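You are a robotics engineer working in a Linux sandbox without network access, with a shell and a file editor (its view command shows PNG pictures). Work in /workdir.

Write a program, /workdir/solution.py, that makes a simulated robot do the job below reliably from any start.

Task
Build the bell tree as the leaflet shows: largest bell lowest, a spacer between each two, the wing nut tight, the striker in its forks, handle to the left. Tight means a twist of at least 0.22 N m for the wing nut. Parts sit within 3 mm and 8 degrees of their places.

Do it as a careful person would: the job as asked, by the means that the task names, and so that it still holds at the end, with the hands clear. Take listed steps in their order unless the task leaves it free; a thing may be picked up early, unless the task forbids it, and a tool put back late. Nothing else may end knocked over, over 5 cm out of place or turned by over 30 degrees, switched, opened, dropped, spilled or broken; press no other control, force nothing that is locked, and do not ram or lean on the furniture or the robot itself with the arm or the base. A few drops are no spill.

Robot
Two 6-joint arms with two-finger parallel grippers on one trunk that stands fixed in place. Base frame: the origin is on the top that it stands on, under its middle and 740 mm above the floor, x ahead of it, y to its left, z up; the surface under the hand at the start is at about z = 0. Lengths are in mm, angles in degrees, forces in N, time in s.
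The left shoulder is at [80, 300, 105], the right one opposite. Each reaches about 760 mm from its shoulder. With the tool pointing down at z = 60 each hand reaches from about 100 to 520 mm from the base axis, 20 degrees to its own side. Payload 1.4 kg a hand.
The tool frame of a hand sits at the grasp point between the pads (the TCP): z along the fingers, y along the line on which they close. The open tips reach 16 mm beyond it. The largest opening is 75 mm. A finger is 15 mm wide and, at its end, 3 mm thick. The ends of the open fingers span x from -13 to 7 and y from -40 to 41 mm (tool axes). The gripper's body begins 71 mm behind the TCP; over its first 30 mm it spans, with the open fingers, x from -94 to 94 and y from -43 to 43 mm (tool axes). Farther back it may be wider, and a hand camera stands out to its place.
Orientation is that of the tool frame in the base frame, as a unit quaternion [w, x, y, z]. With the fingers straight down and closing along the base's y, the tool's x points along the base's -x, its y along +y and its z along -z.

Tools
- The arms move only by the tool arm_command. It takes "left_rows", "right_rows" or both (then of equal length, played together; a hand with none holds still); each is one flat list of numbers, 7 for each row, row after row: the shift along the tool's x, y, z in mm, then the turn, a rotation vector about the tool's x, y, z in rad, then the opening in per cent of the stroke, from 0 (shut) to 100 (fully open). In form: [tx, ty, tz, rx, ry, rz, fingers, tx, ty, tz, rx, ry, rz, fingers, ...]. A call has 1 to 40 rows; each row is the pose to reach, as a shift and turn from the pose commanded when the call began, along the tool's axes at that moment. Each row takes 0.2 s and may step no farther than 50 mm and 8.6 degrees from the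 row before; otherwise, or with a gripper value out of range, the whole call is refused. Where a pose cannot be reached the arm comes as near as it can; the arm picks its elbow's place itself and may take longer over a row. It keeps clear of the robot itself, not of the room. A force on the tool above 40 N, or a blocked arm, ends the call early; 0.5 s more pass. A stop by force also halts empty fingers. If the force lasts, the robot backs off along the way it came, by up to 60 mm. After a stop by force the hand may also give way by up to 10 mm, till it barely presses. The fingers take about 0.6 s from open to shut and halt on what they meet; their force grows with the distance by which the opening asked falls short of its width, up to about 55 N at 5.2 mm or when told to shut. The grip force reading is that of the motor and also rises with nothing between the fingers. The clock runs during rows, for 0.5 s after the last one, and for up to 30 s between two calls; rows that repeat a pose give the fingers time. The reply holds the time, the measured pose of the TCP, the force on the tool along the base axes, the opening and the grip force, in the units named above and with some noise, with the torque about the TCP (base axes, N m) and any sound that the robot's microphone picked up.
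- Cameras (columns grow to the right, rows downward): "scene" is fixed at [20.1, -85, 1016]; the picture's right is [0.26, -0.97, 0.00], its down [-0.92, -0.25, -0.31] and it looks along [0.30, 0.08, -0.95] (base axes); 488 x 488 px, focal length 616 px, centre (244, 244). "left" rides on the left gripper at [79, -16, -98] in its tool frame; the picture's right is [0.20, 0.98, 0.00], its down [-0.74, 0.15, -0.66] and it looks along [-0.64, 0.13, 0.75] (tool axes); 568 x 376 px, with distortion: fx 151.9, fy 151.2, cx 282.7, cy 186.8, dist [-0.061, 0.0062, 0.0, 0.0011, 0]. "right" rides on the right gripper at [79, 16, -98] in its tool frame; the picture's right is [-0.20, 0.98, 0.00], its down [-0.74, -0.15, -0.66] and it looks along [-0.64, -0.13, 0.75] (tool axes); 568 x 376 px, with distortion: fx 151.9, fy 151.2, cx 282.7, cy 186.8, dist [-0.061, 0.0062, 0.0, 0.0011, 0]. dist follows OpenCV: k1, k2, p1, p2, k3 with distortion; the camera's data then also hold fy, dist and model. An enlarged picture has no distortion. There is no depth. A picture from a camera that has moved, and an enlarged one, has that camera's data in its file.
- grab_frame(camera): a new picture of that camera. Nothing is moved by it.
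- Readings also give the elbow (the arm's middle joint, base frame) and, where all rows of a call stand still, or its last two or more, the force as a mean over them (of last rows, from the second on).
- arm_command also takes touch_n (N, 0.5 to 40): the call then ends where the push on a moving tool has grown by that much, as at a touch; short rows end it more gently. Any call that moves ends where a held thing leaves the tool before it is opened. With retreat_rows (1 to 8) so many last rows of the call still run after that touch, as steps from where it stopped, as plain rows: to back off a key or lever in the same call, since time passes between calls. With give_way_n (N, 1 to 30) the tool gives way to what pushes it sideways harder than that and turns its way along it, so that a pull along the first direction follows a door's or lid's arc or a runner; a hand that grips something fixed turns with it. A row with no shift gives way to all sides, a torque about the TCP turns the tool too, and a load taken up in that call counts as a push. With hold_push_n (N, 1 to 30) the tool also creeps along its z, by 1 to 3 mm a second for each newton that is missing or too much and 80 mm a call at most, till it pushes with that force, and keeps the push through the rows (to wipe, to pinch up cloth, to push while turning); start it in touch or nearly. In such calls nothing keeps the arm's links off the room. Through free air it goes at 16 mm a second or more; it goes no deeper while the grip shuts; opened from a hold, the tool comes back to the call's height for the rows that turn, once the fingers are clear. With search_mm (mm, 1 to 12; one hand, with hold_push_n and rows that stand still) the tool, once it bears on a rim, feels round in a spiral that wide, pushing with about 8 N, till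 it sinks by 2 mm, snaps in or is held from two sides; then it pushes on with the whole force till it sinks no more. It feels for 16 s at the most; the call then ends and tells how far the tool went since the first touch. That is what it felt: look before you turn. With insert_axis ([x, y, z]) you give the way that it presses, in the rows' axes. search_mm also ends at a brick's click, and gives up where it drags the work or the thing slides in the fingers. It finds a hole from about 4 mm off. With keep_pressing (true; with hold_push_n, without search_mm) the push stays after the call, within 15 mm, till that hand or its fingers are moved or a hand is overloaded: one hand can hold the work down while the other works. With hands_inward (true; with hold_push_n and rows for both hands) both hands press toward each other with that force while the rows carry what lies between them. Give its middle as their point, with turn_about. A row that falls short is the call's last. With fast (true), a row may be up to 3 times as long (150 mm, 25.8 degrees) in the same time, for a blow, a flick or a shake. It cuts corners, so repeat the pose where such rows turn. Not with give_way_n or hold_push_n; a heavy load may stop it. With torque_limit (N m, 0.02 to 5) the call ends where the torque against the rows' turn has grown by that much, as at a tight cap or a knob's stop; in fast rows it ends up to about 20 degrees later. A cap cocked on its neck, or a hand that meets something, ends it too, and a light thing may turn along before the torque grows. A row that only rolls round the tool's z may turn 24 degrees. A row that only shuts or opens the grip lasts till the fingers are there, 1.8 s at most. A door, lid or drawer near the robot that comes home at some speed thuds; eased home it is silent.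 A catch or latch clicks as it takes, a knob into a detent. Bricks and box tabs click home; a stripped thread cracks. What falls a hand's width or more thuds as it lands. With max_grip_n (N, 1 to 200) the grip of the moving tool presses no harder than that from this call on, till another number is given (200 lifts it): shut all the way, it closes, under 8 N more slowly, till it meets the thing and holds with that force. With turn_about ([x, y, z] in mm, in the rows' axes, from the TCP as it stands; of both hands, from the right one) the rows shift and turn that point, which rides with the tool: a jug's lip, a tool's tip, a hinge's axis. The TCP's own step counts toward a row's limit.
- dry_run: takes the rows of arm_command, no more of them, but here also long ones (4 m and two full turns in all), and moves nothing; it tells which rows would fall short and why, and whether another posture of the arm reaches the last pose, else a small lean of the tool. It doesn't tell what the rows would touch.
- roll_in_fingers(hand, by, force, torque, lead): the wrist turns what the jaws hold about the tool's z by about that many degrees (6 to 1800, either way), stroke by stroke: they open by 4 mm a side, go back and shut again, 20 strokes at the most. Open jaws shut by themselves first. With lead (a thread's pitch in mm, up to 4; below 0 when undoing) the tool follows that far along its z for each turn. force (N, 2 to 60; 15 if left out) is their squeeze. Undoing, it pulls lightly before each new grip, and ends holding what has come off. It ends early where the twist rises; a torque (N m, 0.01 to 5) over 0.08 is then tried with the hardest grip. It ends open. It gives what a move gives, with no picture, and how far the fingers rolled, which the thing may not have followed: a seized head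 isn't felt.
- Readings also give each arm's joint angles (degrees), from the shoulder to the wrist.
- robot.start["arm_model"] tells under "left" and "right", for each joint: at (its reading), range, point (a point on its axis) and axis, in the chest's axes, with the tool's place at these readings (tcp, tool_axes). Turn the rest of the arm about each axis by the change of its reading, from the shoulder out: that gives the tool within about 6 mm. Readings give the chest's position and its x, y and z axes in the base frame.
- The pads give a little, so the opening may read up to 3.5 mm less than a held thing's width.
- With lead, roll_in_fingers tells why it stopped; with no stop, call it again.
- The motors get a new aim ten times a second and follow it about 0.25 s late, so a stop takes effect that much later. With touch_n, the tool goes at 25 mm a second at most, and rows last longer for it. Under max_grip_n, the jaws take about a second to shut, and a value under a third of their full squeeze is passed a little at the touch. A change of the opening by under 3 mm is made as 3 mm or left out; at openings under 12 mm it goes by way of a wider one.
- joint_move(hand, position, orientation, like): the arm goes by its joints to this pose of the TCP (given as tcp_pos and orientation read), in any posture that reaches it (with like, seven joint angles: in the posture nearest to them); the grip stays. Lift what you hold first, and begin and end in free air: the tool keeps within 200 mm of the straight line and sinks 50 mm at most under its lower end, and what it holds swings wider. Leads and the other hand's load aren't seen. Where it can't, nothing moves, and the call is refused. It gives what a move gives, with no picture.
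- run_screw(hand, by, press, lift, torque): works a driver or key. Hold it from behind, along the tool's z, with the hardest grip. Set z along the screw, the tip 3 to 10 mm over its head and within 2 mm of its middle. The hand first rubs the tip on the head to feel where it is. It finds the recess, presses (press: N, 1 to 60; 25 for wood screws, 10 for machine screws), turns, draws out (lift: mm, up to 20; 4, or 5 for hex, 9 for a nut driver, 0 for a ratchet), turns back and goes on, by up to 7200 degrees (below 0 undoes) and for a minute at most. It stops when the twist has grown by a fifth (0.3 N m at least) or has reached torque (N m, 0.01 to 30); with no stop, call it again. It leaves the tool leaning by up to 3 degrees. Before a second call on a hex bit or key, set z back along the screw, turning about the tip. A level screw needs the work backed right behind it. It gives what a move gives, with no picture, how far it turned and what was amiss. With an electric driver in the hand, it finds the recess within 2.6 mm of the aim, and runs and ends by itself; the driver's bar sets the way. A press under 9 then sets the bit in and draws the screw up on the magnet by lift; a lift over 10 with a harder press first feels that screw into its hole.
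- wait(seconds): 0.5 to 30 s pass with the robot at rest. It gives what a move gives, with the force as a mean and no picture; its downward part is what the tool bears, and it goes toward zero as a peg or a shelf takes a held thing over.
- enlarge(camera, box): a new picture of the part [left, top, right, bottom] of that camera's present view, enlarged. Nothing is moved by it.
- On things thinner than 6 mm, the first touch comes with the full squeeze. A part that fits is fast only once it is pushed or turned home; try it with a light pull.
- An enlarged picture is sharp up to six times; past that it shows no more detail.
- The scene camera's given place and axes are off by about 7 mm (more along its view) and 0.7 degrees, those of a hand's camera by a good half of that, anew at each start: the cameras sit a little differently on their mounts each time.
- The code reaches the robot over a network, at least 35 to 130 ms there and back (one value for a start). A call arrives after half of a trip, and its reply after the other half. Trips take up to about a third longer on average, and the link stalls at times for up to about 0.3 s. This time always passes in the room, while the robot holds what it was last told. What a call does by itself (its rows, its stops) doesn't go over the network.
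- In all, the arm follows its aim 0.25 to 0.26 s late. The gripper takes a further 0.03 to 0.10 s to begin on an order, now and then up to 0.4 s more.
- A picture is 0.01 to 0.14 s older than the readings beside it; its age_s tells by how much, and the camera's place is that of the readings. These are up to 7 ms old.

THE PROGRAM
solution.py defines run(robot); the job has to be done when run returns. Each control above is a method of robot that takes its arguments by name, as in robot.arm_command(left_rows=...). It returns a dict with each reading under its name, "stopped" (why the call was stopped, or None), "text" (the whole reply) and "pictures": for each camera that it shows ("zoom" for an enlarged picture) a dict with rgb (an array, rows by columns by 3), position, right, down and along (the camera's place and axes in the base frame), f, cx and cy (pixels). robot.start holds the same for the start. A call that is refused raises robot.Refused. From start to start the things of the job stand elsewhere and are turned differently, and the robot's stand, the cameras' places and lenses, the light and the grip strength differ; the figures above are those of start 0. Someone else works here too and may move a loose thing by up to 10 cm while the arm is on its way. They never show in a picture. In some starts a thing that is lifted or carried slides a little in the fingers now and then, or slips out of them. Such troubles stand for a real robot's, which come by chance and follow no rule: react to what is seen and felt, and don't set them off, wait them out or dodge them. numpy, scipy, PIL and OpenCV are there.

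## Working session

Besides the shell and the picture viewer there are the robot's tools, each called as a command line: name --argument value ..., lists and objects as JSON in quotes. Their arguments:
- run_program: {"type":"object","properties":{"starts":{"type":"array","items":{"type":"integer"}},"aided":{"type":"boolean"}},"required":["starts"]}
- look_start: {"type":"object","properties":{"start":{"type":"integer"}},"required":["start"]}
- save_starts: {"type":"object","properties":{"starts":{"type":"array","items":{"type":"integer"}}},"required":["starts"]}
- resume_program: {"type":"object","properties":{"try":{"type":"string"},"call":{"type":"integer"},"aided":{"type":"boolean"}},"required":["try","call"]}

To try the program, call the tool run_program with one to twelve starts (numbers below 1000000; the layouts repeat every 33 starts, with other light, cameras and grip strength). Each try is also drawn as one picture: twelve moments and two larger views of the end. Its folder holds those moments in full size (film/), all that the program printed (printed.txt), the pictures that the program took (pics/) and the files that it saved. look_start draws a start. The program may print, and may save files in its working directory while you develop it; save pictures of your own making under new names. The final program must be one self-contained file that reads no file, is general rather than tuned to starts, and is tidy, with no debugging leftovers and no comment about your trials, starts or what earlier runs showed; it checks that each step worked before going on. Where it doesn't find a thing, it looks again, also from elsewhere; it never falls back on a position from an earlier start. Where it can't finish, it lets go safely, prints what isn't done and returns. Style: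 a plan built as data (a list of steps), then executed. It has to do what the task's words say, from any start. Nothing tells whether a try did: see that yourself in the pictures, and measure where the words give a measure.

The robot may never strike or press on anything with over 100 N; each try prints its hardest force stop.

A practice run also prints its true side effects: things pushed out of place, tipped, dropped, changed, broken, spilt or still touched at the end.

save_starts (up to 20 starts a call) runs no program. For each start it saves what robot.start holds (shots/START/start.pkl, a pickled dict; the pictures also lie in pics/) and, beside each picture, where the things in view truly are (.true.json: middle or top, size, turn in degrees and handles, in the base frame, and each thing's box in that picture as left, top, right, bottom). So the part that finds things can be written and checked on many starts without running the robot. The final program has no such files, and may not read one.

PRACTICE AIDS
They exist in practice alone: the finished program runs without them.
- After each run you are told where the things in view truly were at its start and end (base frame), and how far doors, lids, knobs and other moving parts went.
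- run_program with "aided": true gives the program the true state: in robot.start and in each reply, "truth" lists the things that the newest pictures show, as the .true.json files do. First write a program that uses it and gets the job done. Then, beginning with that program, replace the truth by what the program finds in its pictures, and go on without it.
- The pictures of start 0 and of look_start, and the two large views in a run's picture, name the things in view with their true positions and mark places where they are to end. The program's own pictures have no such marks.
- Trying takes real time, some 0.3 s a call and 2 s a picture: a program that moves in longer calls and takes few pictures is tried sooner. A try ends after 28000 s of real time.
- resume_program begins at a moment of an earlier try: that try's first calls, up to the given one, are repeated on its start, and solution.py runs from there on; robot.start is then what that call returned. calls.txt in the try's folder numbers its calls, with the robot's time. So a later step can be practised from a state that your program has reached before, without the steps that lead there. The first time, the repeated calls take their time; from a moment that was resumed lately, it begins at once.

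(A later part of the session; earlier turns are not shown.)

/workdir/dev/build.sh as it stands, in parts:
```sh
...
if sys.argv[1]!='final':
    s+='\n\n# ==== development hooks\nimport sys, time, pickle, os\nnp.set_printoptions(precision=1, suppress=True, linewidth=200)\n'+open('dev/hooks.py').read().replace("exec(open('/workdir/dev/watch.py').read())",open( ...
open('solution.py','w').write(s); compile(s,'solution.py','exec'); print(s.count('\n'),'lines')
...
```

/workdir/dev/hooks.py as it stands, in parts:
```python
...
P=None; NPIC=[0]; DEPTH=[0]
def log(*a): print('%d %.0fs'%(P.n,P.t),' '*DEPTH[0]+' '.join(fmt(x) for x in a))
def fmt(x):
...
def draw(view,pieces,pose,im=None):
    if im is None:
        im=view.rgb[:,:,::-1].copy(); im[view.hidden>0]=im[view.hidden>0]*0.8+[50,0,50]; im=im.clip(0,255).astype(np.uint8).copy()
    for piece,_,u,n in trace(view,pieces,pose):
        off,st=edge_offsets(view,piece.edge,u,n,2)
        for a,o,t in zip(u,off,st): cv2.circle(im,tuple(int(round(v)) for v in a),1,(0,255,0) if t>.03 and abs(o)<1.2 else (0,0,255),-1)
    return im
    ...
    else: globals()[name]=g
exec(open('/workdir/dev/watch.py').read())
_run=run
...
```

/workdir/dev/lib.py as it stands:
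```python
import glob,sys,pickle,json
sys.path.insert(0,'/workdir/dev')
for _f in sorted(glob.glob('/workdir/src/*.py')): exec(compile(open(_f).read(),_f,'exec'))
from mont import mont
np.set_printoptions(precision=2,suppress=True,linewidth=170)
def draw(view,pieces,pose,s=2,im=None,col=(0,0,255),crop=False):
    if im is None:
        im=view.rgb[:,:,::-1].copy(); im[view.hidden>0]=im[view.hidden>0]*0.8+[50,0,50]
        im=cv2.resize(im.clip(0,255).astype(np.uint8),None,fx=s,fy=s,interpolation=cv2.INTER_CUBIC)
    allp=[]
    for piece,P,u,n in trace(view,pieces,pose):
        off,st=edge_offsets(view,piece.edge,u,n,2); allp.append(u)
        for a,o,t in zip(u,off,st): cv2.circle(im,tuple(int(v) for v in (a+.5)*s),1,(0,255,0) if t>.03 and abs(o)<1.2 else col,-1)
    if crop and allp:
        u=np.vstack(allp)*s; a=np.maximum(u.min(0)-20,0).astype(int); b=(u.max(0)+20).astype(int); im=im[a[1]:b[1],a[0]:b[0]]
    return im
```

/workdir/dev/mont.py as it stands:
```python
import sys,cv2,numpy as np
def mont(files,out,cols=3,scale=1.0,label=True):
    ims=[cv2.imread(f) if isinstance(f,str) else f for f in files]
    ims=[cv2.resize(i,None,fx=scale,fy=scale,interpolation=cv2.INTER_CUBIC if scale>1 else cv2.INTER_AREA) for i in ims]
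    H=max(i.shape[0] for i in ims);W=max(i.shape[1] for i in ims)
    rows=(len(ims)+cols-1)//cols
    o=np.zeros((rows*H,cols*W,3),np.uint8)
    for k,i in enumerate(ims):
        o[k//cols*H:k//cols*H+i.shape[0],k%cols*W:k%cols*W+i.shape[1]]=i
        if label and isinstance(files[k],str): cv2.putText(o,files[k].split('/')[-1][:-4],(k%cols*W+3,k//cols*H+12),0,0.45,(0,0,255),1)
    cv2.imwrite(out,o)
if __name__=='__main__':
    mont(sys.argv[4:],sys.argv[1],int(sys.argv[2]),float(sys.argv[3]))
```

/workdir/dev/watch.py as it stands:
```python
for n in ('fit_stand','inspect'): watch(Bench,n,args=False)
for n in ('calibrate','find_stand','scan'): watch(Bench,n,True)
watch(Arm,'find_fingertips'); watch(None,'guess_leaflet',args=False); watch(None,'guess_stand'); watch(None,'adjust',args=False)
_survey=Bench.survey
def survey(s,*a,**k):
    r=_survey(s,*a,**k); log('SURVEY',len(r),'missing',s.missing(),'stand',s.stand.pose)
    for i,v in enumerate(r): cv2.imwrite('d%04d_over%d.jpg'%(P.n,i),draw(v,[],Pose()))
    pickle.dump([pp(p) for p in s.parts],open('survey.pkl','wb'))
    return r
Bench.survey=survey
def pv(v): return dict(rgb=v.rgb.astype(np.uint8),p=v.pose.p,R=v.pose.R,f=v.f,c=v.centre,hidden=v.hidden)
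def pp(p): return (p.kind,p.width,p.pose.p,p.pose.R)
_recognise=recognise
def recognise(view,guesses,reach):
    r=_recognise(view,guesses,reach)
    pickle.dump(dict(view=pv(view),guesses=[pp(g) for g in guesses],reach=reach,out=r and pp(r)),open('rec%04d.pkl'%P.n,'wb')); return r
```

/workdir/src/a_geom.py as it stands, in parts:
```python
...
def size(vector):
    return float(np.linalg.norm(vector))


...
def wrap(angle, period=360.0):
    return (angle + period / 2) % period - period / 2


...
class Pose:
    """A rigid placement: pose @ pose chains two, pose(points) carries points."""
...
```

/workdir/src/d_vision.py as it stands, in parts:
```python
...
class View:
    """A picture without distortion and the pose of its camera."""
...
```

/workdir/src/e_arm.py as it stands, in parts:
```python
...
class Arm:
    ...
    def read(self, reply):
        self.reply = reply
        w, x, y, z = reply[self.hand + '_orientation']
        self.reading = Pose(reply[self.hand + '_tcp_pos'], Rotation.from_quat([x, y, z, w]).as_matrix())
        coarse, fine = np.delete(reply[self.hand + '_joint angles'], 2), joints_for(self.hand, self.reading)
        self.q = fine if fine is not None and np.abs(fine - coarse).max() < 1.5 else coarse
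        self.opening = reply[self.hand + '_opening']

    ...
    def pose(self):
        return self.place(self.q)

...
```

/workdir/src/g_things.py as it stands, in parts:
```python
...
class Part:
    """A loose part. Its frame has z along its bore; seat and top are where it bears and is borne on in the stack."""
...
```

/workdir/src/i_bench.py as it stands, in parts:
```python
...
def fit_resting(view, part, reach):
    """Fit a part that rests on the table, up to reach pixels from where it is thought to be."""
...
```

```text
truly, at the end (base frame, mm): bell tree stand middle [348.0, -11.0, 89.0], turned -124.0 degrees; cup bell middle [418.0, -192.0, 18.0], turned -85.0 degrees; spacer middle [157.0, 48.0, 5.0], turned -115.0 degrees; cup bell middle [385.0, 323.0, 17.0], turned -76.0 degrees; spacer middle [136.0, 164.0, 5.0], turned -164.0 degrees; cup bell middle [304.0, -272.0, 16.0], turned -85.0 degrees; spacer middle [117.0, 115.0, 5.0], turned 15.0 degrees; cup bell middle [382.0, 180.0, 15.0], turned 23.0 degrees; spacer middle [176.0, 325.0, 5.0], turned 118.0 degrees; cup bell middle [425.0, -330.0, 14.0], turned -101.0 degrees; spacer middle [171.0, 265.0, 5.0], turned -90.0 degrees; cup bell middle [311.0, -180.0, 13.0], turned -88.0 degrees; striker middle [134.0, -168.0, 7.0], turned -78.0 degrees; wing nut middle [280.0, 256.0, 9.0], turned 154.0 degrees
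ust -> [[-0.3 -0.1 -0.3 -1.  -2.3 -0.8 -4.8  4.7 -3.6  0.1 -0.   0.3  0.  -0. ] <[344.7 -12.    0. ] y-126 t0> 0.20]  
38 54s  fit_stand -> fit<[350.9  -8.5   0.9] y-126 t1> 0.90/205 0.90/205 
38 54s  adjust -> [[-0.4  0.9 -0.2 -2.1 -2.6  0.9 -5.8  6.6 -3.7  0.2 -0.8  2.1 -0.2 -1.4] <[348.1 -11.5   0. ] y-124 t0> 0.73]  
40 57s  fit_stand -> fit<[351.2 -12.3  -2. ] y-124 t0> 0.89/211 0.89/211 
40 57s  adjust -> [[-0.4  1.1  0.5 -3.1 -2.8  0.6 -7.   7.3  0.7  0.4 -0.8  1.6 -0.3 -1.3] <[348.7 -13.3   0. ] y-125 t0> 1.49]  
42 60s  fit_stand -> fit<[351.2 -12.6  -2.6] y-124 t0> 0.89/208 0.89/208 
42 60s  adjust -> [[-0.4  1.   0.1 -2.5 -3.   0.9 -6.2  8.2 -2.5  0.6 -1.   1.7 -0.6 -1.3] <[348.3 -12.    0. ] y-124 t0> 1.49]  
44 64s  fit_stand -> fit<[347.7 -12.5  -0.4] y-124 t0> 0.92/206 0.92/206 
44 64s  adjust -> [[-0.4  1.1 -0.3 -2.1 -2.9  1.3 -6.   8.1 -4.5  0.5 -1.3  1.7 -0.5 -1.2] <[348.2 -11.7   0. ] y-124 t0> 1.58]  
46 70s > scan right
48 70s  inspect -> 96 mm bell<[ 425.2 -185.4   -1.8] y0 t1> 0.89/171 
49 70s  inspect -> 80 mm bell<[ 313.1 -269.6   -0. ] y0 t1> 0.97/153 
50 70s  inspect -> 64 mm bell<[ 436.6 -324.8   -1.3] y-0 t1> 0.98/167 
51 70s  inspect -> 56 mm bell<[ 318.  -176.8   -0. ] y-0 t0> 0.97/119 
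52 70s  inspect -> spacer<[132.6 163.6   1.6] y0 t0> 1.00/53 
53 70s  inspect -> spacer<[164.6 268.5  -0.7] y0 t0> 1.00/41 
54 70s  inspect -> spacer<[115.3 113.7   2.7] y0 t0> 1.00/63 
55 70s  inspect -> spacer<[168.2 331.2  -1.5] y-0 t0> 1.00/37 
56 70s  inspect -> spacer<[156.8  47.3   2.1] y0 t0> 1.00/61 
57 70s  inspect -> nut<[269.8 248.3   9.3] y154 t91> 0.89/42 
57 70s scan -> view  cpu 2
59 79s > scan left
61 79s  inspect -> 88 mm bell<[383.9 324.1   0.6] y0 t1> 0.92/171 
62 79s  inspect -> 72 mm bell<[380.8 181.   -0.1] y-0 t0> 0.95/146 
63 79s  inspect -> None 0.41/21 
64 79s  inspect -> None 0.77/96 
64 79s scan -> view  
66 86s > scan right
67 86s scan -> view  
69 92s > scan left
70 92s scan -> view  
72 99s > scan right
74 99s  inspect -> None 0.48/66 
74 99s scan -> view  
76 106s > scan left
77 106s scan -> view  
79 113s > scan right
80 113s scan -> view  
82 119s > scan left
84 119s  inspect -> None 0.21/23 
84 119s scan -> view  
85 124s > scan left
86 124s scan -> view  
88 131s > scan right
90 131s  inspect -> striker<[ 136.8 -170.3    4.6] y-77 t1> 0.80/120 
90 131s scan -> view  
90 131s SURVEY 10 missing [] stand <[348.2 -11.7   0. ] y-124 t0>
91 131s guess_leaflet -> <[507.5  10.    0. ] y-90 t0>  
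91 131s END cpu 22

start 27: the program ran to its end; ended at 107 s after 84 calls; force stops 0; side effects: none; picture: runs/022_start27/film.png
truly, at the start (base frame, mm): bell tree stand middle [394.0, -294.0, 89.0], turned -141.0 degrees; cup bell middle [647.0, -230.0, 18.0], turned -61.0 degrees; spacer middle [324.0, -180.0, 5.0], turned -26.0 degrees; cup bell middle [250.0, 105.0, 17.0], turned -59.0 degrees; spacer middle [313.0, -55.0, 5.0], turned 47.0 degrees; cup bell middle [663.0, -448.0, 16.0], turned -45.0 degrees; spacer middle [164.0, -203.0, 5.0], turned -30.0 degrees; cup bell middle [421.0, -46.0, 15.0], turned -97.0 degrees; spacer middle [237.0, -74.0, 5.0], turned -26.0 degrees; cup bell middle [712.0, -348.0, 14.0], turned -49.0 degrees; spacer middle [131.0, -65.0, 5.0], turned -34.0 degrees; cup bell middle [578.0, -351.0, 13.0], turned -29.0 degrees; striker middle [519.0, -459.0, 7.0], turned -19.0 degrees; wing nut middle [327.0, -111.0, 9.0], turned -69.0 degrees; leaflet middle [545.0, 81.0, 133.0], turned -48.0 degrees
truly, at the end (base frame, mm): bell tree stand middle [394.0, -294.0, 89.0], turned -141.0 degrees; cup bell middle [647.0, -230.0, 18.0], turned -61.0 degrees; spacer middle [324.0, -180.0, 5.0], turned -26.0 degrees; cup bell middle [250.0, 105.0, 17.0], turned -59.0 degrees; spacer middle [313.0, -55.0, 5.0], turned 47.0 degrees; cup bell middle [663.0, -448.0, 16.0], turned -45.0 degrees; spacer middle [164.0, -203.0, 5.0], turned -30.0 degrees; cup bell middle [421.0, -46.0, 15.0], turned -97.0 degrees; spacer middle [237.0, -74.0, 5.0], turned -26.0 degrees; cup bell middle [712.0, -348.0, 14.0], turned -49.0 degrees; spacer middle [131.0, -65.0, 5.0], turned -34.0 degrees; cup bell middle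 [578.0, -351.0, 13.0], turned -29.0 degrees; striker middle [519.0, -459.0, 7.0], turned -19.0 degrees; wing nut middle [327.0, -111.0, 9.0], turned -69.0 degrees; leaflet middle [545.0, 81.0, 133.0], turned -48.0 degrees
. ] y-142 t0> 0.18]  
44 58s  fit_stand -> fit<[ 396.  -298.9    2.8] y-142 t1> 0.84/182 0.84/182 
44 58s  adjust -> [[  0.4  -0.4  -1.9  -4.5   3.7   0.9 -25.8   7.   -8.8   0.5  -0.2   1.1   0.1  -0.8] <[ 396.6 -297.9    0. ] y-142 t0> 1.15]  
46 62s  fit_stand -> fit<[ 393.6 -297.5   -5.1] y-142 t1> 0.81/176 0.81/176 
46 62s  adjust -> [[  0.3   0.1  -2.1  -5.2   2.6   0.2 -28.    4.5 -10.7  -0.3  -0.4   2.1  -0.5  -1.8] <[ 396.2 -293.8    0. ] y-141 t0> 1.49]  
48 66s  fit_stand -> fit<[ 397.3 -293.4   -2. ] y-141 t1> 0.86/168 0.86/168 
48 66s  adjust -> [[  0.2   0.2  -1.4  -6.1   2.3  -0.3 -27.    3.4  -6.9  -0.3  -0.6   3.4   0.5  -1.5] <[ 398.2 -292.2    0. ] y-141 t0> 2.42]  
50 69s  fit_stand -> fit<[ 396.6 -295.4    1.5] y-141 t1> 0.89/204 0.89/204 
50 69s  adjust -> [[  0.3   1.   -1.   -6.4   2.4   0.1 -25.3   4.1  -5.    0.   -1.4   3.1   0.2  -1.1] <[ 397.9 -293.2    0. ] y-141 t0> 2.43]  
51 72s > scan right
53 72s  inspect -> None 0.74/128 
54 72s  inspect -> 72 mm bell<[422.7 -43.3  -3.2] y0 t0> 0.95/117 
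55 72s  inspect -> None 0.58/65 
56 72s  inspect -> spacer<[314.  -53.4  -2.4] y0 t0> 1.00/51 
57 72s  inspect -> spacer<[237.6 -73.   -1.9] y0 t0> 1.00/73 
58 72s  inspect -> spacer<[ 325.8 -178.6   -2.7] y-0 t0> 0.98/48 
59 72s  inspect -> None 0.48/43 
60 72s  inspect -> None 0.69/18 
60 72s scan -> view  cpu 2
61 78s > scan right
63 78s  inspect -> spacer<[136.2 -62.9   1.2] y0 t0> 1.00/73 
64 78s  inspect -> spacer<[ 167.7 -201.5    0.5] y-0 t0> 1.00/59 
65 78s  inspect -> nut<[ 343.8 -105.3    9.8] y-67 t91> 0.86/49 
65 78s scan -> view  
66 85s > scan right
68 85s  inspect -> 96 mm bell<[ 653.1 -230.7    2.3] y0 t0> 0.92/140 
69 85s  inspect -> 80 mm bell<[ 670.  -451.8    1.5] y-0 t0> 0.91/97 
70 85s  inspect -> 64 mm bell<[ 719.4 -350.1    2.8] y0 t0> 0.91/78 
71 85s  inspect -> 56 mm bell<[ 583.3 -352.8    2.1] y0 t1> 0.99/111 
71 85s scan -> view  
72 91s > scan right
74 91s  inspect -> None 0.19/32 
74 91s scan -> view  
75 97s > scan right
77 97s  inspect -> striker<[ 525.8 -460.9    2.4] y-19 t0> 0.90/114 
77 97s scan -> view  
78 101s > scan right
79 101s scan -> view  
80 104s TEXT right hand out of reach, approached as far as the arm can: row 8 (row 8: joint 4 at its en
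81 106s > scan left
83 106s  inspect -> 88 mm bell<[250.1 105.5  -2.6] y0 t1> 1.00/174 
83 106s scan -> view  
83 106s SURVEY 7 missing [] stand <[ 397.9 -293.2    0. ] y-141 t0>
84 106s guess_leaflet -> <[472.5  17.5   0. ] y-50 t0>  
84 106s END cpu 20

start 31: the program ran to its end; ended at 120 s after 84 calls; force stops 0; side effects: none; picture: runs/022_start31/film.png
truly, at the start (base frame, mm): bell tree stand middle [419.0, -249.0, 89.0], turned -61.0 degrees; cup bell middle [666.0, -256.0, 18.0], turned -40.0 degrees; spacer middle [278.0, -306.0, 5.0], turned 158.0 degrees; cup bell middle [285.0, 123.0, 17.0], turned -39.0 degrees; spacer middle [313.0, -128.0, 5.0], turned 84.0 degrees; cup bell middle [647.0, -425.0, 16.0], turned -55.0 degrees; spacer middle [267.0, -40.0, 5.0], turned -74.0 degrees; cup bell middle [370.0, -26.0, 15.0], turned -50.0 degrees; spacer middle [104.0, -140.0, 5.0], turned -37.0 degrees; cup bell middle [778.0, -324.0, 14.0], turned -33.0 degrees; spacer middle [226.0, 46.0, 5.0], turned -12.0 degrees; cup bell middle [555.0, -326.0, 13.0], turned -40.0 degrees; striker middle [366.0, -425.0, 7.0], turned -70.0 degrees; wing nut middle [246.0, -202.0, 9.0], turned 30.0 degrees; leaflet middle [706.0, 3.0, 133.0], turned -51.0 degrees
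truly, at the end (base frame, mm): bell tree stand middle [419.0, -249.0, 89.0], turned -61.0 degrees; cup bell middle [666.0, -256.0, 18.0], turned -40.0 degrees; spacer middle [278.0, -306.0, 5.0], turned 158.0 degrees; cup bell middle [285.0, 123.0, 17.0], turned -39.0 degrees; spacer middle [313.0, -128.0, 5.0], turned 84.0 degrees; cup bell middle [647.0, -425.0, 16.0], turned -55.0 degrees; spacer middle [267.0, -40.0, 5.0], turned -74.0 degrees; cup bell middle [370.0, -26.0, 15.0], turned -50.0 degrees; spacer middle [104.0, -140.0, 5.0], turned -37.0 degrees; cup bell middle [778.0, -324.0, 14.0], turned -33.0 degrees; spacer middle [226.0, 46.0, 5.0], turned -12.0 degrees; cup bell middle [555.0, -326.0, 13.0], turned -40.0 degrees; striker middle [366.0, -425.0, 7.0], turned -70.0 degrees; wing nut middle [246.0, -202.0, 9.0], turned 30.0 degrees
3    0. ] y-62 t0> 0.09]  
35 50s  fit_stand -> fit<[ 425.4 -250.3   -2.3] y-62 t1> 0.79/168 0.79/168 
35 50s  adjust -> [[  0.   -0.1  -0.7  -3.6   1.2   1.7 -16.7   0.2  -0.2  -0.3   0.1   1.3   0.9  -0.1] <[ 424.6 -251.1    0. ] y-62 t0> 0.80]  
37 54s  fit_stand -> fit<[ 424.4 -246.1    3.4] y-62 t0> 0.83/220 0.83/220 
37 54s  adjust -> [[  0.2   0.2  -0.8  -4.1   1.7   1.  -19.2   2.2   3.9   0.3   0.4   1.7   0.7  -0.7] <[ 425.2 -249.6    0. ] y-62 t0> 0.79]  
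39 56s  fit_stand -> fit<[ 423.9 -249.2    1.2] y-62 t0> 0.80/196 0.80/196 
39 56s  adjust -> [[  0.2   0.1  -0.9  -4.    1.8   1.  -18.7   2.8   4.1   0.4   0.5   2.1   0.4  -0.5] <[ 424.9 -249.6    0. ] y-62 t0> 1.07]  
41 59s  fit_stand -> fit<[ 423.2 -248.5    0.1] y-62 t1> 0.86/223 0.86/223 
41 59s  adjust -> [[  0.2   0.   -0.7  -4.1   1.8   0.8 -17.9   3.1   4.7   0.5   0.4   2.4   0.3  -0.5] <[ 424.9 -249.4    0. ] y-62 t0> 1.42]  
42 62s > scan right
44 62s  inspect -> 88 mm bell<[289.3 123.7  -0.9] y-0 t1> 0.96/120 
45 62s  inspect -> 80 mm bell<[ 653.1 -429.3   -4.2] y0 t1> 0.94/97 
46 62s  inspect -> 72 mm bell<[374.6 -25.2  -2.1] y-0 t0> 0.92/97 
47 62s  inspect -> None 0.54/91 
48 62s  inspect -> spacer<[229.3  48.1  -1.5] y-0 t0> 1.00/38 
49 62s  inspect -> spacer<[ 316.4 -128.9   -1.5] y-0 t0> 1.00/38 
50 62s  inspect -> spacer<[270.3 -39.6  -1.3] y-0 t0> 1.00/38 
51 62s  inspect -> spacer<[ 280.6 -307.3   -2.3] y0 t0> 0.96/53 
52 62s  inspect -> spacer<[ 108.2 -143.2    1.8] y-0 t0> 1.00/62 
53 62s  inspect -> nut<[ 243.7 -194.1    7.7] y30 t91> 0.79/70 
53 62s scan -> view  cpu 2
54 68s > scan right
56 68s  inspect -> 56 mm bell<[ 562.1 -325.9   -1.3] y0 t0> 0.89/64 
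56 68s scan -> view  
57 73s > scan right
59 73s  inspect -> 96 mm bell<[ 672.  -256.4   -1.4] y-0 t0> 0.94/147 
60 73s  inspect -> 64 mm bell<[ 788.3 -325.4   -1.7] y-0 t0> 0.96/78 
60 73s scan -> view  
62 80s > scan left
63 80s scan -> view  
65 88s > scan right
67 88s  inspect -> None 0.72/97 
67 88s scan -> view  
68 94s > scan right
69 94s scan -> view  
70 98s > scan right
71 98s scan -> view  
72 102s > scan right
73 102s scan -> view  
75 108s > scan left
76 108s scan -> view  
78 113s > scan right
80 113s  inspect -> None 0.51/68 
80 113s scan -> view  
81 119s > scan right
83 119s  inspect -> striker<[ 366. -428.    4.] y-70 t1> 0.76/106 
83 119s scan -> view  
83 119s SURVEY 11 missing [] stand <[ 424.9 -249.4    0. ] y-62 t0>
84 119s guess_leaflet -> <[592.5 -42.5   0. ] y-53 t0>  
84 119s END cpu 20

start 13: the program ran to its end; ended at 89 s after 66 calls; force stops 0; side effects: none; picture: runs/022_start13/film.png
truly, at the start (base frame, mm): bell tree stand middle [305.0, 23.0, 89.0], turned -11.0 degrees; cup bell middle [436.0, -148.0, 18.0], turned -78.0 degrees; spacer middle [126.0, 117.0, 5.0], turned 78.0 degrees; cup bell middle [334.0, 386.0, 17.0], turned -92.0 degrees; spacer middle [233.0, 180.0, 5.0], turned -93.0 degrees; cup bell middle [306.0, -289.0, 16.0], turned -91.0 degrees; spacer middle [356.0, 273.0, 5.0], turned -113.0 degrees; cup bell middle [316.0, 191.0, 15.0], turned -72.0 degrees; spacer middle [132.0, 277.0, 5.0], turned -114.0 degrees; cup bell middle [415.0, -271.0, 14.0], turned -88.0 degrees; spacer middle [258.0, 311.0, 5.0], turned -71.0 degrees; cup bell middle [301.0, -131.0, 13.0], turned -84.0 degrees; striker middle [205.0, -186.0, 7.0], turned -73.0 degrees; wing nut middle [416.0,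 168.0, 11.0], turned -121.0 degrees; leaflet middle [613.0, 109.0, 133.0], turned -88.0 degrees
truly, at the end (base frame, mm): bell tree stand middle [305.0, 23.0, 89.0], turned -11.0 degrees; cup bell middle [436.0, -148.0, 18.0], turned -78.0 degrees; spacer middle [126.0, 117.0, 5.0], turned 78.0 degrees; cup bell middle [334.0, 386.0, 17.0], turned -92.0 degrees; spacer middle [233.0, 180.0, 5.0], turned -93.0 degrees; cup bell middle [306.0, -289.0, 16.0], turned -91.0 degrees; spacer middle [356.0, 273.0, 5.0], turned -113.0 degrees; cup bell middle [316.0, 191.0, 15.0], turned -72.0 degrees; spacer middle [132.0, 277.0, 5.0], turned -114.0 degrees; cup bell middle [415.0, -271.0, 14.0], turned -88.0 degrees; spacer middle [258.0, 311.0, 5.0], turned -71.0 degrees; cup bell middle [301.0, -131.0, 13.0], turned -84.0 degrees; striker middle [205.0, -186.0, 7.0], turned -73.0 degrees; wing nut middle [416.0, 168.0, 11.0], turned -121.0 degrees; leaflet middle [613.0, 109.0, 133.0], turned -88.0 degrees
  adjust -> [[-0.2 -1.2  1.2 -0.  -0.6  3.5  5.7 -3.7 -1.5 -1.7  0.3  1.4 -2.1  0.8] <[310.5  22.2   0. ] y-11 t0> 1.56]  
26 37s > calibrate left
29 45s  find_fingertips -> True 0.90/73 
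30 45s  fit_stand -> fit<[302.6  14.6   6.5] y-10 t2> 0.93/200 0.93/200 
30 45s  adjust -> [[ 0.2 -0.1  0.3  0.4  1.7 -0.8  3.  -3.8 -2.7  0.3 -0.2  0.1 -0.  -0. ] <[309.2  20.2   0. ] y-10 t0> 0.05]  
32 49s  fit_stand -> fit<[310.7  21.4   1.6] y-10 t1> 0.95/233 0.95/233 
32 49s  adjust -> [[ 0.2  0.4  0.   0.2  1.3 -1.7  1.8 -2.8 -2.   0.4  0.   0.6 -0.7 -0.8] <[307.9  19.4   0. ] y-11 t0> 0.40]  
34 53s  fit_stand -> fit<[309.5  21.2  -1.3] y-11 t1> 0.93/213 0.93/213 
34 53s  adjust -> [[ 0.2  0.5  0.3  0.4  1.2 -1.9  4.  -3.1 -0.9 -0.  -0.2  0.6 -0.8 -0.8] <[308.   20.8   0. ] y-11 t0> 0.74]  
36 58s  fit_stand -> fit<[308.6  20.5   0.2] y-11 t0> 0.93/211 0.93/211 
36 58s  adjust -> [[ 0.2  0.5  0.3  0.5  1.1 -2.   4.1 -3.  -0.7  0.  -0.2  0.7 -0.9 -0.9] <[307.9  20.8   0. ] y-11 t0> 0.77]  
38 62s  fit_stand -> fit<[308.1  18.9  -0.6] y-11 t1> 0.96/282 0.96/282 
38 62s  adjust -> [[ 0.1  0.6  0.5  0.3  1.1 -1.7  4.8 -2.6  0.1  0.1 -0.4  0.7 -0.9 -1.1] <[308.2  21.3   0. ] y-11 t0> 1.65]  
39 66s > scan left
41 66s  inspect -> 88 mm bell<[ 421.5 -128.2   10.6] y-0 t0> 0.92/93 
42 66s  inspect -> 72 mm bell<[317.1 193.2  -0.6] y0 t0> 0.94/153 
43 66s  inspect -> None 0.82/71 
44 66s  inspect -> None 0.63/91 
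45 66s  inspect -> spacer<[356.6 274.5   0.3] y-0 t0> 1.00/56 
46 66s  inspect -> spacer<[258.1 311.1   0.8] y-0 t0> 1.00/86 
47 66s  inspect -> spacer<[234.1 181.   -0.2] y-0 t0> 1.00/72 
48 66s  inspect -> spacer<[128.  116.8  -0.7] y0 t0> 1.00/30 
49 66s  inspect -> nut<[415.5 169.6   1. ] y59 t0> 0.89/58 
49 66s scan -> view  cpu 2
51 74s > scan right
53 74s  inspect -> 80 mm bell<[ 309.9 -292.7    2.7] y0 t1> 0.97/131 
54 74s  inspect -> 64 mm bell<[ 419.2 -275.     3.4] y0 t1> 0.91/133 
55 74s  inspect -> 56 mm bell<[ 304.9 -133.3   -1.5] y0 t1> 0.96/117 
55 74s scan -> view  
57 81s > scan left
59 81s  inspect -> 88 mm bell<[335.2 387.2  -0.7] y0 t1> 0.97/170 
60 81s  inspect -> spacer<[133.9 276.9  -0.5] y-0 t0> 0.97/78 
60 81s scan -> view  
62 88s > scan right
64 88s  inspect -> 96 mm bell<[ 436.  -149.6   -5.1] y-0 t2> 0.98/173 
65 88s  inspect -> striker<[ 208.2 -198.6   -0.7] y-73 t0> 0.88/113 
65 88s scan -> view  
65 88s SURVEY 4 missing [] stand <[308.2  21.3   0. ] y-11 t0>
66 88s guess_leaflet -> <[500.   92.5   0. ] y-90 t0>  
66 88s END cpu 16

start 18: the program ran to its end; ended at 102 s after 79 calls; force stops 0; side effects: none; picture: runs/022_start18/film.png
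truly, at the start (base frame, mm): bell tree stand middle [321.0, -141.0, 89.0], turned -123.0 degrees; cup bell middle [579.0, -184.0, 18.0], turned -28.0 degrees; spacer middle [186.0, -103.0, 5.0], turned -26.0 degrees; cup bell middle [164.0, 140.0, 17.0], turned -120.0 degrees; spacer middle [116.0, -178.0, 5.0], turned 84.0 degrees; cup bell middle [562.0, -343.0, 16.0], turned -45.0 degrees; spacer middle [126.0, -111.0, 5.0], turned -38.0 degrees; cup bell middle [307.0, 77.0, 15.0], turned -70.0 degrees; spacer middle [103.0, -37.0, 5.0], turned -61.0 degrees; cup bell middle [641.0, -297.0, 14.0], turned -48.0 degrees; spacer middle [121.0, 53.0, 5.0], turned -47.0 degrees; cup bell middle [490.0, -270.0, 13.0], turned -45.0 degrees; striker middle [291.0, -370.0, 7.0], turned -84.0 degrees; wing nut middle [250.0, -9.0, 11.0], turned -47.0 degrees; leaflet middle [621.0, 67.0, 133.0], turned -51.0 degrees
truly, at the end (base frame, mm): bell tree stand middle [321.0, -141.0, 89.0], turned -123.0 degrees; cup bell middle [579.0, -184.0, 18.0], turned -28.0 degrees; spacer middle [186.0, -103.0, 5.0], turned -26.0 degrees; cup bell middle [164.0, 140.0, 17.0], turned -120.0 degrees; spacer middle [116.0, -178.0, 5.0], turned 84.0 degrees; cup bell middle [562.0, -343.0, 16.0], turned -45.0 degrees; spacer middle [126.0, -111.0, 5.0], turned -38.0 degrees; cup bell middle [307.0, 77.0, 15.0], turned -70.0 degrees; spacer middle [103.0, -37.0, 5.0], turned -61.0 degrees; cup bell middle [641.0, -297.0, 14.0], turned -48.0 degrees; spacer middle [121.0, 53.0, 5.0], turned -47.0 degrees; cup bell middle [490.0, -270.0, 13.0], turned -45.0 degrees; striker middle [291.0, -370.0, 7.0], turned -84.0 degrees; wing nut middle [250.0, -9.0, 11.0], turned -47.0 degrees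; leaflet middle [621.0, 67.0, 133.0], turned -51.0 degrees
6 -0.6  5.3  1.4 -2.9] <[ 328.4 -134.5    0. ] y-124 t0> 2.79]  
39 50s > calibrate right
42 58s  find_fingertips -> True 0.97/78 
43 58s  fit_stand -> None 0.58/141 
44 58s  fit_stand -> fit<[ 322.7 -136.9    5. ] y-123 t0> 0.94/177 0.94/177 
44 58s  adjust -> [[ 0.  -0.6  0.4  0.6  0.1 -0.   4.6  0.3 -4.2 -0.  -0.1  0.2  0.  -0. ] <[ 321.7 -138.5    0. ] y-123 t0> 0.12]  
46 62s  fit_stand -> fit<[ 320.1 -141.2   -1. ] y-123 t0> 0.95/211 0.95/211 
46 62s  adjust -> [[ 0.  -0.6  0.2  0.8 -0.1 -0.6  5.   0.6 -4.2  0.1  0.1  1.2 -0.2 -1. ] <[ 321.6 -139.3    0. ] y-122 t0> 0.37]  
48 68s  fit_stand -> fit<[ 323.9 -137.1   -1. ] y-123 t2> 0.82/230 0.82/230 
48 68s  adjust -> [[-0.   0.1  1.   0.2 -0.6 -1.6  8.6 -0.3 -1.3 -0.1 -0.4  2.7  0.1 -1.9] <[ 323.2 -139.4    0. ] y-122 t0> 1.19]  
50 72s  fit_stand -> fit<[ 322.8 -139.2    1.2] y-122 t1> 0.89/204 0.89/204 
50 72s  adjust -> [[-0.   0.7  0.8  0.2 -0.5 -1.5  8.1 -0.2 -1.5 -0.  -0.8  2.4  0.2 -1.4] <[ 323.1 -139.     0. ] y-122 t0> 1.69]  
52 75s  fit_stand -> fit<[ 324.1 -139.9    1.8] y-122 t0> 0.90/189 0.90/189 
52 75s  adjust -> [[-0.1  0.5  0.9  0.3 -0.7 -1.5  9.5 -0.7 -2.7 -0.1 -0.9  2.5  0.4 -2. ] <[ 322.9 -140.1    0. ] y-122 t0> 1.76]  
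53 79s > scan right
55 79s  inspect -> 88 mm bell<[160.7 137.4  -0.3] y-0 t1> 0.99/133 
56 79s  inspect -> None 0.63/65 
57 79s  inspect -> None 0.39/30 
58 79s  inspect -> None 0.39/30 
59 79s  inspect -> striker<[ 292.6 -372.1    4.2] y-83 t0> 0.96/150 
60 79s  inspect -> spacer<[101.9 -40.6   0.1] y0 t0> 1.00/49 
61 79s  inspect -> spacer<[117.9  50.7  -0.5] y0 t0> 1.00/40 
62 79s  inspect -> spacer<[ 125.4 -114.9    0.3] y0 t0> 1.00/54 
63 79s  inspect -> spacer<[ 184.7 -106.6    0.3] y0 t0> 1.00/45 
64 79s  inspect -> spacer<[ 116.2 -181.9    0.2] y0 t0> 1.00/64 
65 79s  inspect -> nut<[248.1 -13.5   1. ] y133 t0> 0.91/53 
65 79s scan -> view  cpu 2
67 88s > scan left
69 88s  inspect -> 72 mm bell<[312.2  81.   -5.7] y-0 t0> 1.00/122 
69 88s scan -> view  
71 95s > scan right
73 95s  inspect -> 96 mm bell<[ 582.  -178.5   -2.7] y0 t1> 0.92/140 
74 95s  inspect -> 80 mm bell<[ 566.5 -337.8   -2.2] y0 t1> 1.00/179 
75 95s  inspect -> 56 mm bell<[ 494.7 -266.7   -2.6] y0 t1> 0.97/130 
75 95s scan -> view  
76 102s > scan right
78 102s  inspect -> 64 mm bell<[ 645.1 -294.9    1.1] y0 t1> 0.99/149 
78 102s scan -> view  
78 102s SURVEY 4 missing [] stand <[ 322.9 -140.1    0. ] y-122 t0>
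79 102s guess_leaflet -> <[542.5  25.    0. ] y-53 t0>  
79 102s END cpu 17

start 28: the program ran to its end; ended at 107 s after 82 calls; force stops 0; side effects: none; picture: runs/022_start28/film.png
truly, at the start (base frame, mm): bell tree stand middle [142.0, -32.0, 89.0], turned -97.0 degrees; cup bell middle [413.0, -105.0, 18.0], turned -65.0 degrees; spacer middle [187.0, 147.0, 5.0], turned -60.0 degrees; cup bell middle [424.0, 310.0, 17.0], turned -102.0 degrees; spacer middle [104.0, 131.0, 5.0], turned 179.0 degrees; cup bell middle [308.0, -306.0, 16.0], turned -86.0 degrees; spacer middle [327.0, 290.0, 5.0], turned -102.0 degrees; cup bell middle [324.0, 80.0, 15.0], turned -83.0 degrees; cup bell middle [527.0, -246.0, 14.0], turned -95.0 degrees; spacer middle [169.0, 352.0, 5.0], turned -56.0 degrees; cup bell middle [302.0, -220.0, 13.0], turned 89.0 degrees; striker middle [174.0, -254.0, 7.0], turned -89.0 degrees; wing nut middle [283.0, 168.0, 11.0], turned -63.0 degrees; leaflet middle [622.0, 60.0, 133.0], turned -83.0 degrees
truly, at the end (base frame, mm): bell tree stand middle [142.0, -32.0, 89.0], turned -97.0 degrees; cup bell middle [413.0, -105.0, 18.0], turned -65.0 degrees; spacer middle [187.0, 147.0, 5.0], turned -60.0 degrees; cup bell middle [424.0, 310.0, 17.0], turned -102.0 degrees; spacer middle [104.0, 131.0, 5.0], turned 179.0 degrees; cup bell middle [308.0, -306.0, 16.0], turned -86.0 degrees; spacer middle [327.0, 290.0, 5.0], turned -102.0 degrees; cup bell middle [324.0, 80.0, 15.0], turned -83.0 degrees; spacer middle [172.0, 266.0, 5.0], turned -65.0 degrees; cup bell middle [527.0, -246.0, 14.0], turned -95.0 degrees; spacer middle [169.0, 352.0, 5.0], turned -56.0 degrees; cup bell middle [302.0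, -220.0, 13.0], turned 89.0 degrees; striker middle [174.0, -254.0, 7.0], turned -89.0 degrees; wing nut middle [283.0, 168.0, 11.0], turned -63.0 degrees; leaflet middle [622.0, 60.0, 133.0], turned -83.0 degrees
31.6   0. ] y-97 t0> 2.72]  
47 66s  fit_stand -> fit<[141.8 -33.8   0.7] y-97 t1> 0.74/181 0.74/181 
47 66s  adjust -> [[ -0.3  -1.    0.1   3.3  -1.7  -2.5  15.   -4.6 -13.8  -1.8  -0.4   1.    0.7  -0.5] <[139.2 -34.8   0. ] y-97 t0> 3.29]  
49 71s  fit_stand -> fit<[143.5 -40.9   7.1] y-98 t2> 0.67/129 0.67/129 
49 71s  adjust -> [[ -0.2  -0.9   0.7   3.5  -1.5  -2.4  19.9  -2.5 -11.3  -0.6  -0.5   2.    0.6  -0.5] <[142.1 -39.4   0. ] y-97 t0> 5.67]  
51 75s  fit_stand -> fit<[141.2 -35.4  -1.4] y-97 t1> 0.79/182 0.79/182 
51 75s  adjust -> [[-0.2  0.5  1.3  0.  -2.  -2.4  7.7 -3.5 -5.7 -1.   0.6  2.  -0.2 -1. ] <[144.9 -29.7   0. ] y-97 t0> 2.95]  
53 79s  fit_stand -> fit<[143.6 -26.5   2.1] y-96 t0> 0.69/146 0.69/146 
53 79s  adjust -> [[-0.3  0.9  0.7  1.  -2.5 -2.2 10.3 -4.9 -9.8 -1.1 -0.2  2.5  0.1  0.2] <[142.4 -30.    0. ] y-97 t0> 3.44]  
55 82s  fit_stand -> fit<[133.2 -25.7  -3.8] y-97 t2> 0.81/204 0.81/204 
55 82s  adjust -> [[-0.1  1.1  1.2  2.  -1.7 -2.7 17.5 -1.1 -3.8  0.2 -0.9  2.3 -0.6 -0.1] <[143.8 -35.5   0. ] y-97 t0> 4.15]  
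57 86s  fit_stand -> fit<[143. -36.  -2.] y-97 t1> 0.80/208 0.80/208 
57 86s  adjust -> [[-0.1  0.8  0.8  2.3 -1.6 -2.2 16.  -0.6 -6.4  0.2 -0.7  2.  -1.4 -0.3] <[143.9 -34.2   0. ] y-97 t0> 4.56]  
59 93s > scan left
61 93s  inspect -> 88 mm bell<[427.  307.   -2.5] y-0 t1> 0.92/110 
62 93s  inspect -> 72 mm bell<[324.5  77.4  -2.4] y0 t0> 0.97/117 
63 93s  inspect -> 56 mm bell<[ 299.4 -225.6   -1.5] y0 t0> 0.99/92 
64 93s  inspect -> None 0.27/27 
65 93s  inspect -> None 0.66/107 
66 93s  inspect -> spacer<[329.5 288.3  -2.4] y0 t0> 1.00/36 
67 93s  inspect -> spacer<[171.  351.4  -2. ] y-0 t0> 1.00/70 
68 93s  inspect -> spacer<[173.3 265.9  -2.2] y0 t0> 1.00/59 
69 93s  inspect -> spacer<[187.1 146.4  -2.7] y0 t0> 0.98/51 
70 93s  inspect -> spacer<[103.5 130.9  -2.4] y-0 t1> 1.00/71 
71 93s  inspect -> None 0.37/44 
72 93s  inspect -> nut<[282.2 165.4   0.1] y116 t0> 0.80/55 
72 93s scan -> view  cpu 3
74 103s > scan right
76 103s  inspect -> 96 mm bell<[ 413.9 -102.9   -9. ] y-0 t1> 0.92/119 
77 103s  inspect -> 80 mm bell<[ 308.9 -305.5   -7.6] y0 t1> 1.00/165 
78 103s  inspect -> striker<[ 174.6 -253.8   -0.4] y-88 t0> 0.94/171 
78 103s scan -> view  
79 107s > scan right
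81 107s  inspect -> 64 mm bell<[ 529.4 -244.8   -7.4] y0 t0> 1.00/93 
81 107s scan -> view  
81 107s SURVEY 3 missing [] stand <[143.9 -34.2   0. ] y-97 t0>
82 107s guess_leaflet -> <[532.5  32.5   0. ] y-83 t0>  
82 107s END cpu 20

start 30: the program ran to its end; ended at 109 s after 81 calls; force stops 0; side effects: none; picture: runs/022_start30/film.png
truly, at the start (base frame, mm): bell tree stand middle [212.0, 82.0, 89.0], turned -16.0 degrees; cup bell middle [393.0, 23.0, 18.0], turned -89.0 degrees; spacer middle [281.0, 275.0, 5.0], turned -130.0 degrees; cup bell middle [333.0, 437.0, 17.0], turned -97.0 degrees; spacer middle [216.0, 244.0, 5.0], turned -69.0 degrees; cup bell middle [397.0, -97.0, 16.0], turned -59.0 degrees; spacer middle [158.0, 231.0, 5.0], turned -96.0 degrees; cup bell middle [382.0, 152.0, 15.0], turned -128.0 degrees; spacer middle [283.0, 322.0, 5.0], turned -55.0 degrees; cup bell middle [462.0, -223.0, 14.0], turned -106.0 degrees; spacer middle [113.0, 434.0, 5.0], turned -103.0 degrees; cup bell middle [294.0, -122.0, 13.0], turned -88.0 degrees; striker middle [167.0, -111.0, 7.0], turned -103.0 degrees; wing nut middle [168.0, 317.0, 11.0], turned -128.0 degrees; leaflet middle [608.0, 75.0, 133.0], turned -92.0 degrees
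truly, at the end (base frame, mm): bell tree stand middle [212.0, 82.0, 89.0], turned -16.0 degrees; cup bell middle [393.0, 23.0, 18.0], turned -89.0 degrees; spacer middle [281.0, 275.0, 5.0], turned -130.0 degrees; cup bell middle [333.0, 437.0, 17.0], turned -97.0 degrees; cup bell middle [397.0, -97.0, 16.0], turned -59.0 degrees; cup bell middle [382.0, 152.0, 15.0], turned -128.0 degrees; spacer middle [283.0, 322.0, 5.0], turned -55.0 degrees; cup bell middle [462.0, -223.0, 14.0], turned -106.0 degrees; spacer middle [113.0, 434.0, 5.0], turned -103.0 degrees; cup bell middle [294.0, -122.0, 13.0], turned -88.0 degrees; striker middle [167.0, -111.0, 7.0], turned -103.0 degrees; leaflet middle [608.0, 75.0, 133.0], turned -92.0 degrees
ps -> True 0.82/64 
33 43s  fit_stand -> fit<[212.9  61.6   4.7] y-19 t4> 0.88/221 0.88/221 
33 43s  adjust -> [[ 0.1  1.   0.5  1.7  1.1 -0.1  9.2 -2.5  4.7  0.3  0.2 -0.1 -0.  -0.1] <[209.6  73.7   0. ] y-19 t0> 0.09]  
35 46s  fit_stand -> fit<[211.8  66.7   2.6] y-19 t1> 0.89/219 0.89/219 
35 46s  adjust -> [[ 0.   0.7  0.9  2.2  1.3  3.5 13.9 -1.   2.2  0.1 -0.5  0.1  0.  -0.5] <[216.   73.5   0. ] y-15 t0> 0.52]  
37 50s  fit_stand -> fit<[217.9  72.3   0.9] y-15 t0> 0.92/186 0.92/186 
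37 50s  adjust -> [[ 0.   0.7  1.2  2.1  1.4  3.8 14.5 -0.6  3.2  0.  -0.5  0.  -0.8 -0.7] <[217.   73.8   0. ] y-15 t0> 0.73]  
39 53s  fit_stand -> fit<[216.8  74.1   1.5] y-15 t0> 0.91/219 0.91/219 
39 53s  adjust -> [[ 0.   0.9  1.   2.2  1.4  3.7 14.4 -0.9  3.  -0.2 -0.5  0.3 -0.8 -0.9] <[216.8  73.9   0. ] y-15 t0> 1.18]  
41 57s  fit_stand -> fit<[217.   71.9  -0.6] y-15 t0> 0.88/200 0.88/200 
41 57s  adjust -> [[ 0.   1.   0.3  2.8  1.5  3.8 13.9 -0.9  0.5 -0.2 -0.5  0.5 -0.8 -1. ] <[216.1  74.2   0. ] y-15 t0> 1.31]  
42 60s > scan left
44 60s  inspect -> 88 mm bell<[335.6 431.3  -1.7] y-0 t1> 0.92/201 
45 60s  inspect -> 72 mm bell<[386.3 145.   -1.7] y-0 t0> 0.96/108 
46 60s  inspect -> 56 mm bell<[ 298.4 -130.9   -1.6] y0 t0> 1.00/92 
47 60s  inspect -> None 0.68/112 
48 60s  inspect -> spacer<[284.4 269.   -0.8] y-0 t0> 1.00/53 
49 60s  inspect -> spacer<[286.2 315.6  -1. ] y-0 t0> 1.00/58 
50 60s  inspect -> spacer<[218.9 237.1  -0.6] y-0 t0> 1.00/68 
51 60s  inspect -> spacer<[160.2 223.9  -0.6] y-0 t0> 1.00/92 
52 60s  inspect -> None 0.34/35 
53 60s  inspect -> None 0.32/41 
53 60s scan -> view  cpu 3
55 71s > scan right
57 71s  inspect -> 96 mm bell<[389.8  35.4  -5.5] y-0 t1> 0.95/119 
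58 71s  inspect -> 80 mm bell<[397.5 -85.2  -2.9] y-0 t1> 0.99/140 
59 71s  inspect -> 64 mm bell<[ 465.9 -210.2   -1.4] y-0 t1> 0.98/136 
60 71s  inspect -> striker<[170.7 -84.3   2.8] y-101 t0> 0.77/104 
61 71s  inspect -> None 0.69/46 
62 71s  inspect -> nut<[154.8 305.2  -0.2] y56 t0> 0.78/29 
62 71s scan -> view  cpu 2
64 81s > scan left
65 81s scan -> view  
67 88s > scan right
68 88s scan -> view  
70 94s > scan left
71 94s scan -> view  
73 99s > scan right
74 99s scan -> view  
75 103s > scan right
76 103s scan -> view  
78 108s > scan left
80 108s  inspect -> spacer<[113.8 430.3  -1.6] y0 t0> 0.99/81 
80 108s scan -> view  
80 108s SURVEY 8 missing [] stand <[216.1  74.2   0. ] y-15 t0>
81 108s guess_leaflet -> <[500.  75.   0.] y-90 t0>  
81 108s END cpu 20
```

```bash
cd /workdir; python3 - <<'E'
s=open('dev/hooks.py').read()
s=s.replace("def log(*a): print('%d %.0fs'%(P.n,P.t),' '*DEPTH[0]+' '.join(fmt(x) for x in a))","LOG=open('log.txt','w',buffering=1)\ndef log(*a): print('%d %.0fs'%(P.n,P.t),' '*DEPTH[0]+' '.join(fmt(x) for x in a),file=LOG)")
open('dev/hooks.py','w').write(s)
E
cat > dev/rec.py <<'E'
from lib import *
def uv(d):
    v=View({'rgb':d['rgb'],'f':d['f'],'cx':d['c'][0]+.5,'cy':d['c'][1]+.5},Pose(d['p'],d['R'])); v.hidden=d['hidden']; return v
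def up(t): return Part(t[0],Pose(t[2],t[3]),t[1])
def things(k):
    th={}
    for c in ('scene','left','right'):
        for t in json.load(open(f'/workdir/shots/{k%33}/pics/000_{c}.true.json'))['things']: th[(t['name'],tuple(t['centre']))]=t
    return list(th.values())
def recs(run,kind):
    for f in sorted(glob.glob(f'/workdir/runs/{run}_start*/rec*.pkl')):
        d=pickle.load(open(f,'rb'))
        if d['guesses'][0][0]!=kind: continue
        k=int(f.split('start')[1].split('/')[0]); g=[up(t) for t in d['guesses']]; m=g[0].pose(g[0].middle)
        t=min(things(k),key=lambda t:size(np.array(t['centre'][:2])-m[:2])+(0 if kind in t['name'] and 'stand' not in t['name'] else 30))
        yield '%d/%s'%(k,f[-7:-4]),uv(d['view']),g,d['reach'],t,(kind in t['name'] and size(np.array(t['centre'][:2])-m[:2])<70)
E
cat > /tmp/t.py <<'E'
import sys; sys.path.insert(0,'/workdir/dev')
from rec import *
ims=[]
for tag,v,g,reach,t,real in recs('022','striker'):
    if not real: continue
    fits=[fit_resting(v,p,reach) for p in g]; f=max(fits,key=lambda f:f.support)
    print(tag,'guess off',(g[0].pose.p-t['centre'])[:2].round(),'fit',(f.pose.p-t['centre']).round(1),'yaw %.0f'%wrap(f.pose.yaw-t['yaw']),['%.2f'%x.support for x in fits],'d %.0f'%size(v.pose.p-t['centre']))
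    im=draw(v,g[0].shape,f.pose,1); cv2.putText(im,tag,(5,20),0,.6,(0,0,255)); ims.append(im)
mont(ims[:20],'/tmp/m.png',4,.7)
E
python3 /tmp/t.py
```

```text
0/050 guess off [ 9. 21.] fit [  9.2   9.1 -10.4] yaw -0 ['0.30', '0.69'] d 345
0/059 guess off [ 2. -3.] fit [ 1.8 -3.5 -1.6] yaw 0 ['0.59', '0.92'] d 226
1/054 guess off [-2.  4.] fit [ 2.2  1.1 -4.6] yaw 0 ['0.38', '0.51'] d 236
1/074 guess off [-5.  4.] fit [-0.6  2.8 -5.5] yaw 2 ['0.43', '0.57'] d 320
1/089 guess off [ 2. -7.] fit [ 1.4 -1.2 -0.1] yaw -0 ['0.52', '0.67'] d 397
1/103 guess off [ -4. -13.] fit [ -3.9 -13.6  -1.6] yaw 1 ['0.47', '0.48'] d 219
1/109 guess off [  2. -11.] fit [ 10.7 -21.6 -11.9] yaw -2 ['0.49', '0.85'] d 369
13/044 guess off [ 9. -4.] fit [ 6.5 -3.8 -4.3] yaw 0 ['0.46', '0.63'] d 363
13/065 guess off [  4. -17.] fit [  3.2 -12.6  -7.7] yaw -0 ['0.74', '0.88'] d 204
18/059 guess off [ 1. -2.] fit [ 1.6 -2.1 -2.8] yaw 1 ['0.70', '0.96'] d 245
21/046 guess off [ 21. -13.] fit [ 22.  -18.6  -6.8] yaw -1 ['0.48', '0.49'] d 308
21/055 guess off [ 5. -2.] fit [-1.1  3.  -1.1] yaw -1 ['0.43', '0.50'] d 498
21/061 guess off [ 25. -19.] fit [ 21.6 -28.7  -8.5] yaw 179 ['0.90', '0.34'] d 234
25/064 guess off [ 1. -1.] fit [-3.4 -5.3 -6.9] yaw -0 ['0.54', '0.77'] d 388
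25/074 guess off [ 1. -6.] fit [ 1.7 -7.4 -1.7] yaw 0 ['0.39', '0.48'] d 348
25/090 guess off [2. 1.] fit [ 2.8 -2.3 -2.4] yaw 1 ['0.42', '0.80'] d 243
27/055 guess off [12. -1.] fit [ 3.2  1.7 -0.4] yaw -0 ['0.52', '0.58'] d 446
27/077 guess off [11. -4.] fit [ 6.8 -1.9 -4.6] yaw 0 ['0.65', '0.90'] d 314
28/065 guess off [-4. -7.] fit [-3.9 -7.3 -3.9] yaw -0 ['0.41', '0.66'] d 448
28/078 guess off [-1. -1.] fit [ 0.6  0.2 -7.4] yaw 1 ['0.74', '0.94'] d 259
3/053 guess off [ 0. -3.] fit [ 1.4 -2.1 -4.5] yaw 0 ['0.61', '0.91'] d 324
30/047 guess off [  2. -11.] fit [  5.4 -13.3  -6. ] yaw -1 ['0.52', '0.68'] d 331
30/060 guess off [ 2. 23.] fit [ 3.7 26.7 -4.2] yaw 2 ['0.40', '0.77'] d 250
31/047 guess off [ 1. -6.] fit [ 2.7 -2.6 -3.5] yaw -1 ['0.36', '0.54'] d 281
31/067 guess off [  4. -22.] fit [  9.6 -26.6  -6.6] yaw 180 ['0.72', '0.44'] d 231
31/080 guess off [ 7. -4.] fit [5.  2.8 0.2] yaw -1 ['0.44', '0.51'] d 439
31/083 guess off [ 3. -7.] fit [-0. -3. -3.] yaw -0 ['0.56', '0.76'] d 207
4/049 guess off [ 8. -1.] fit [ 4.9 -0.4 -2.4] yaw 1 ['0.52', '0.64'] d 330
4/066 guess off [ 9. -6.] fit [ 4.6 -2.7 -2.3] yaw 1 ['0.56', '0.67'] d 281
4/078 guess off [ 4. -3.] fit [ 5.  -3.7 -5.9] yaw 0 ['0.65', '0.93'] d 294
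```

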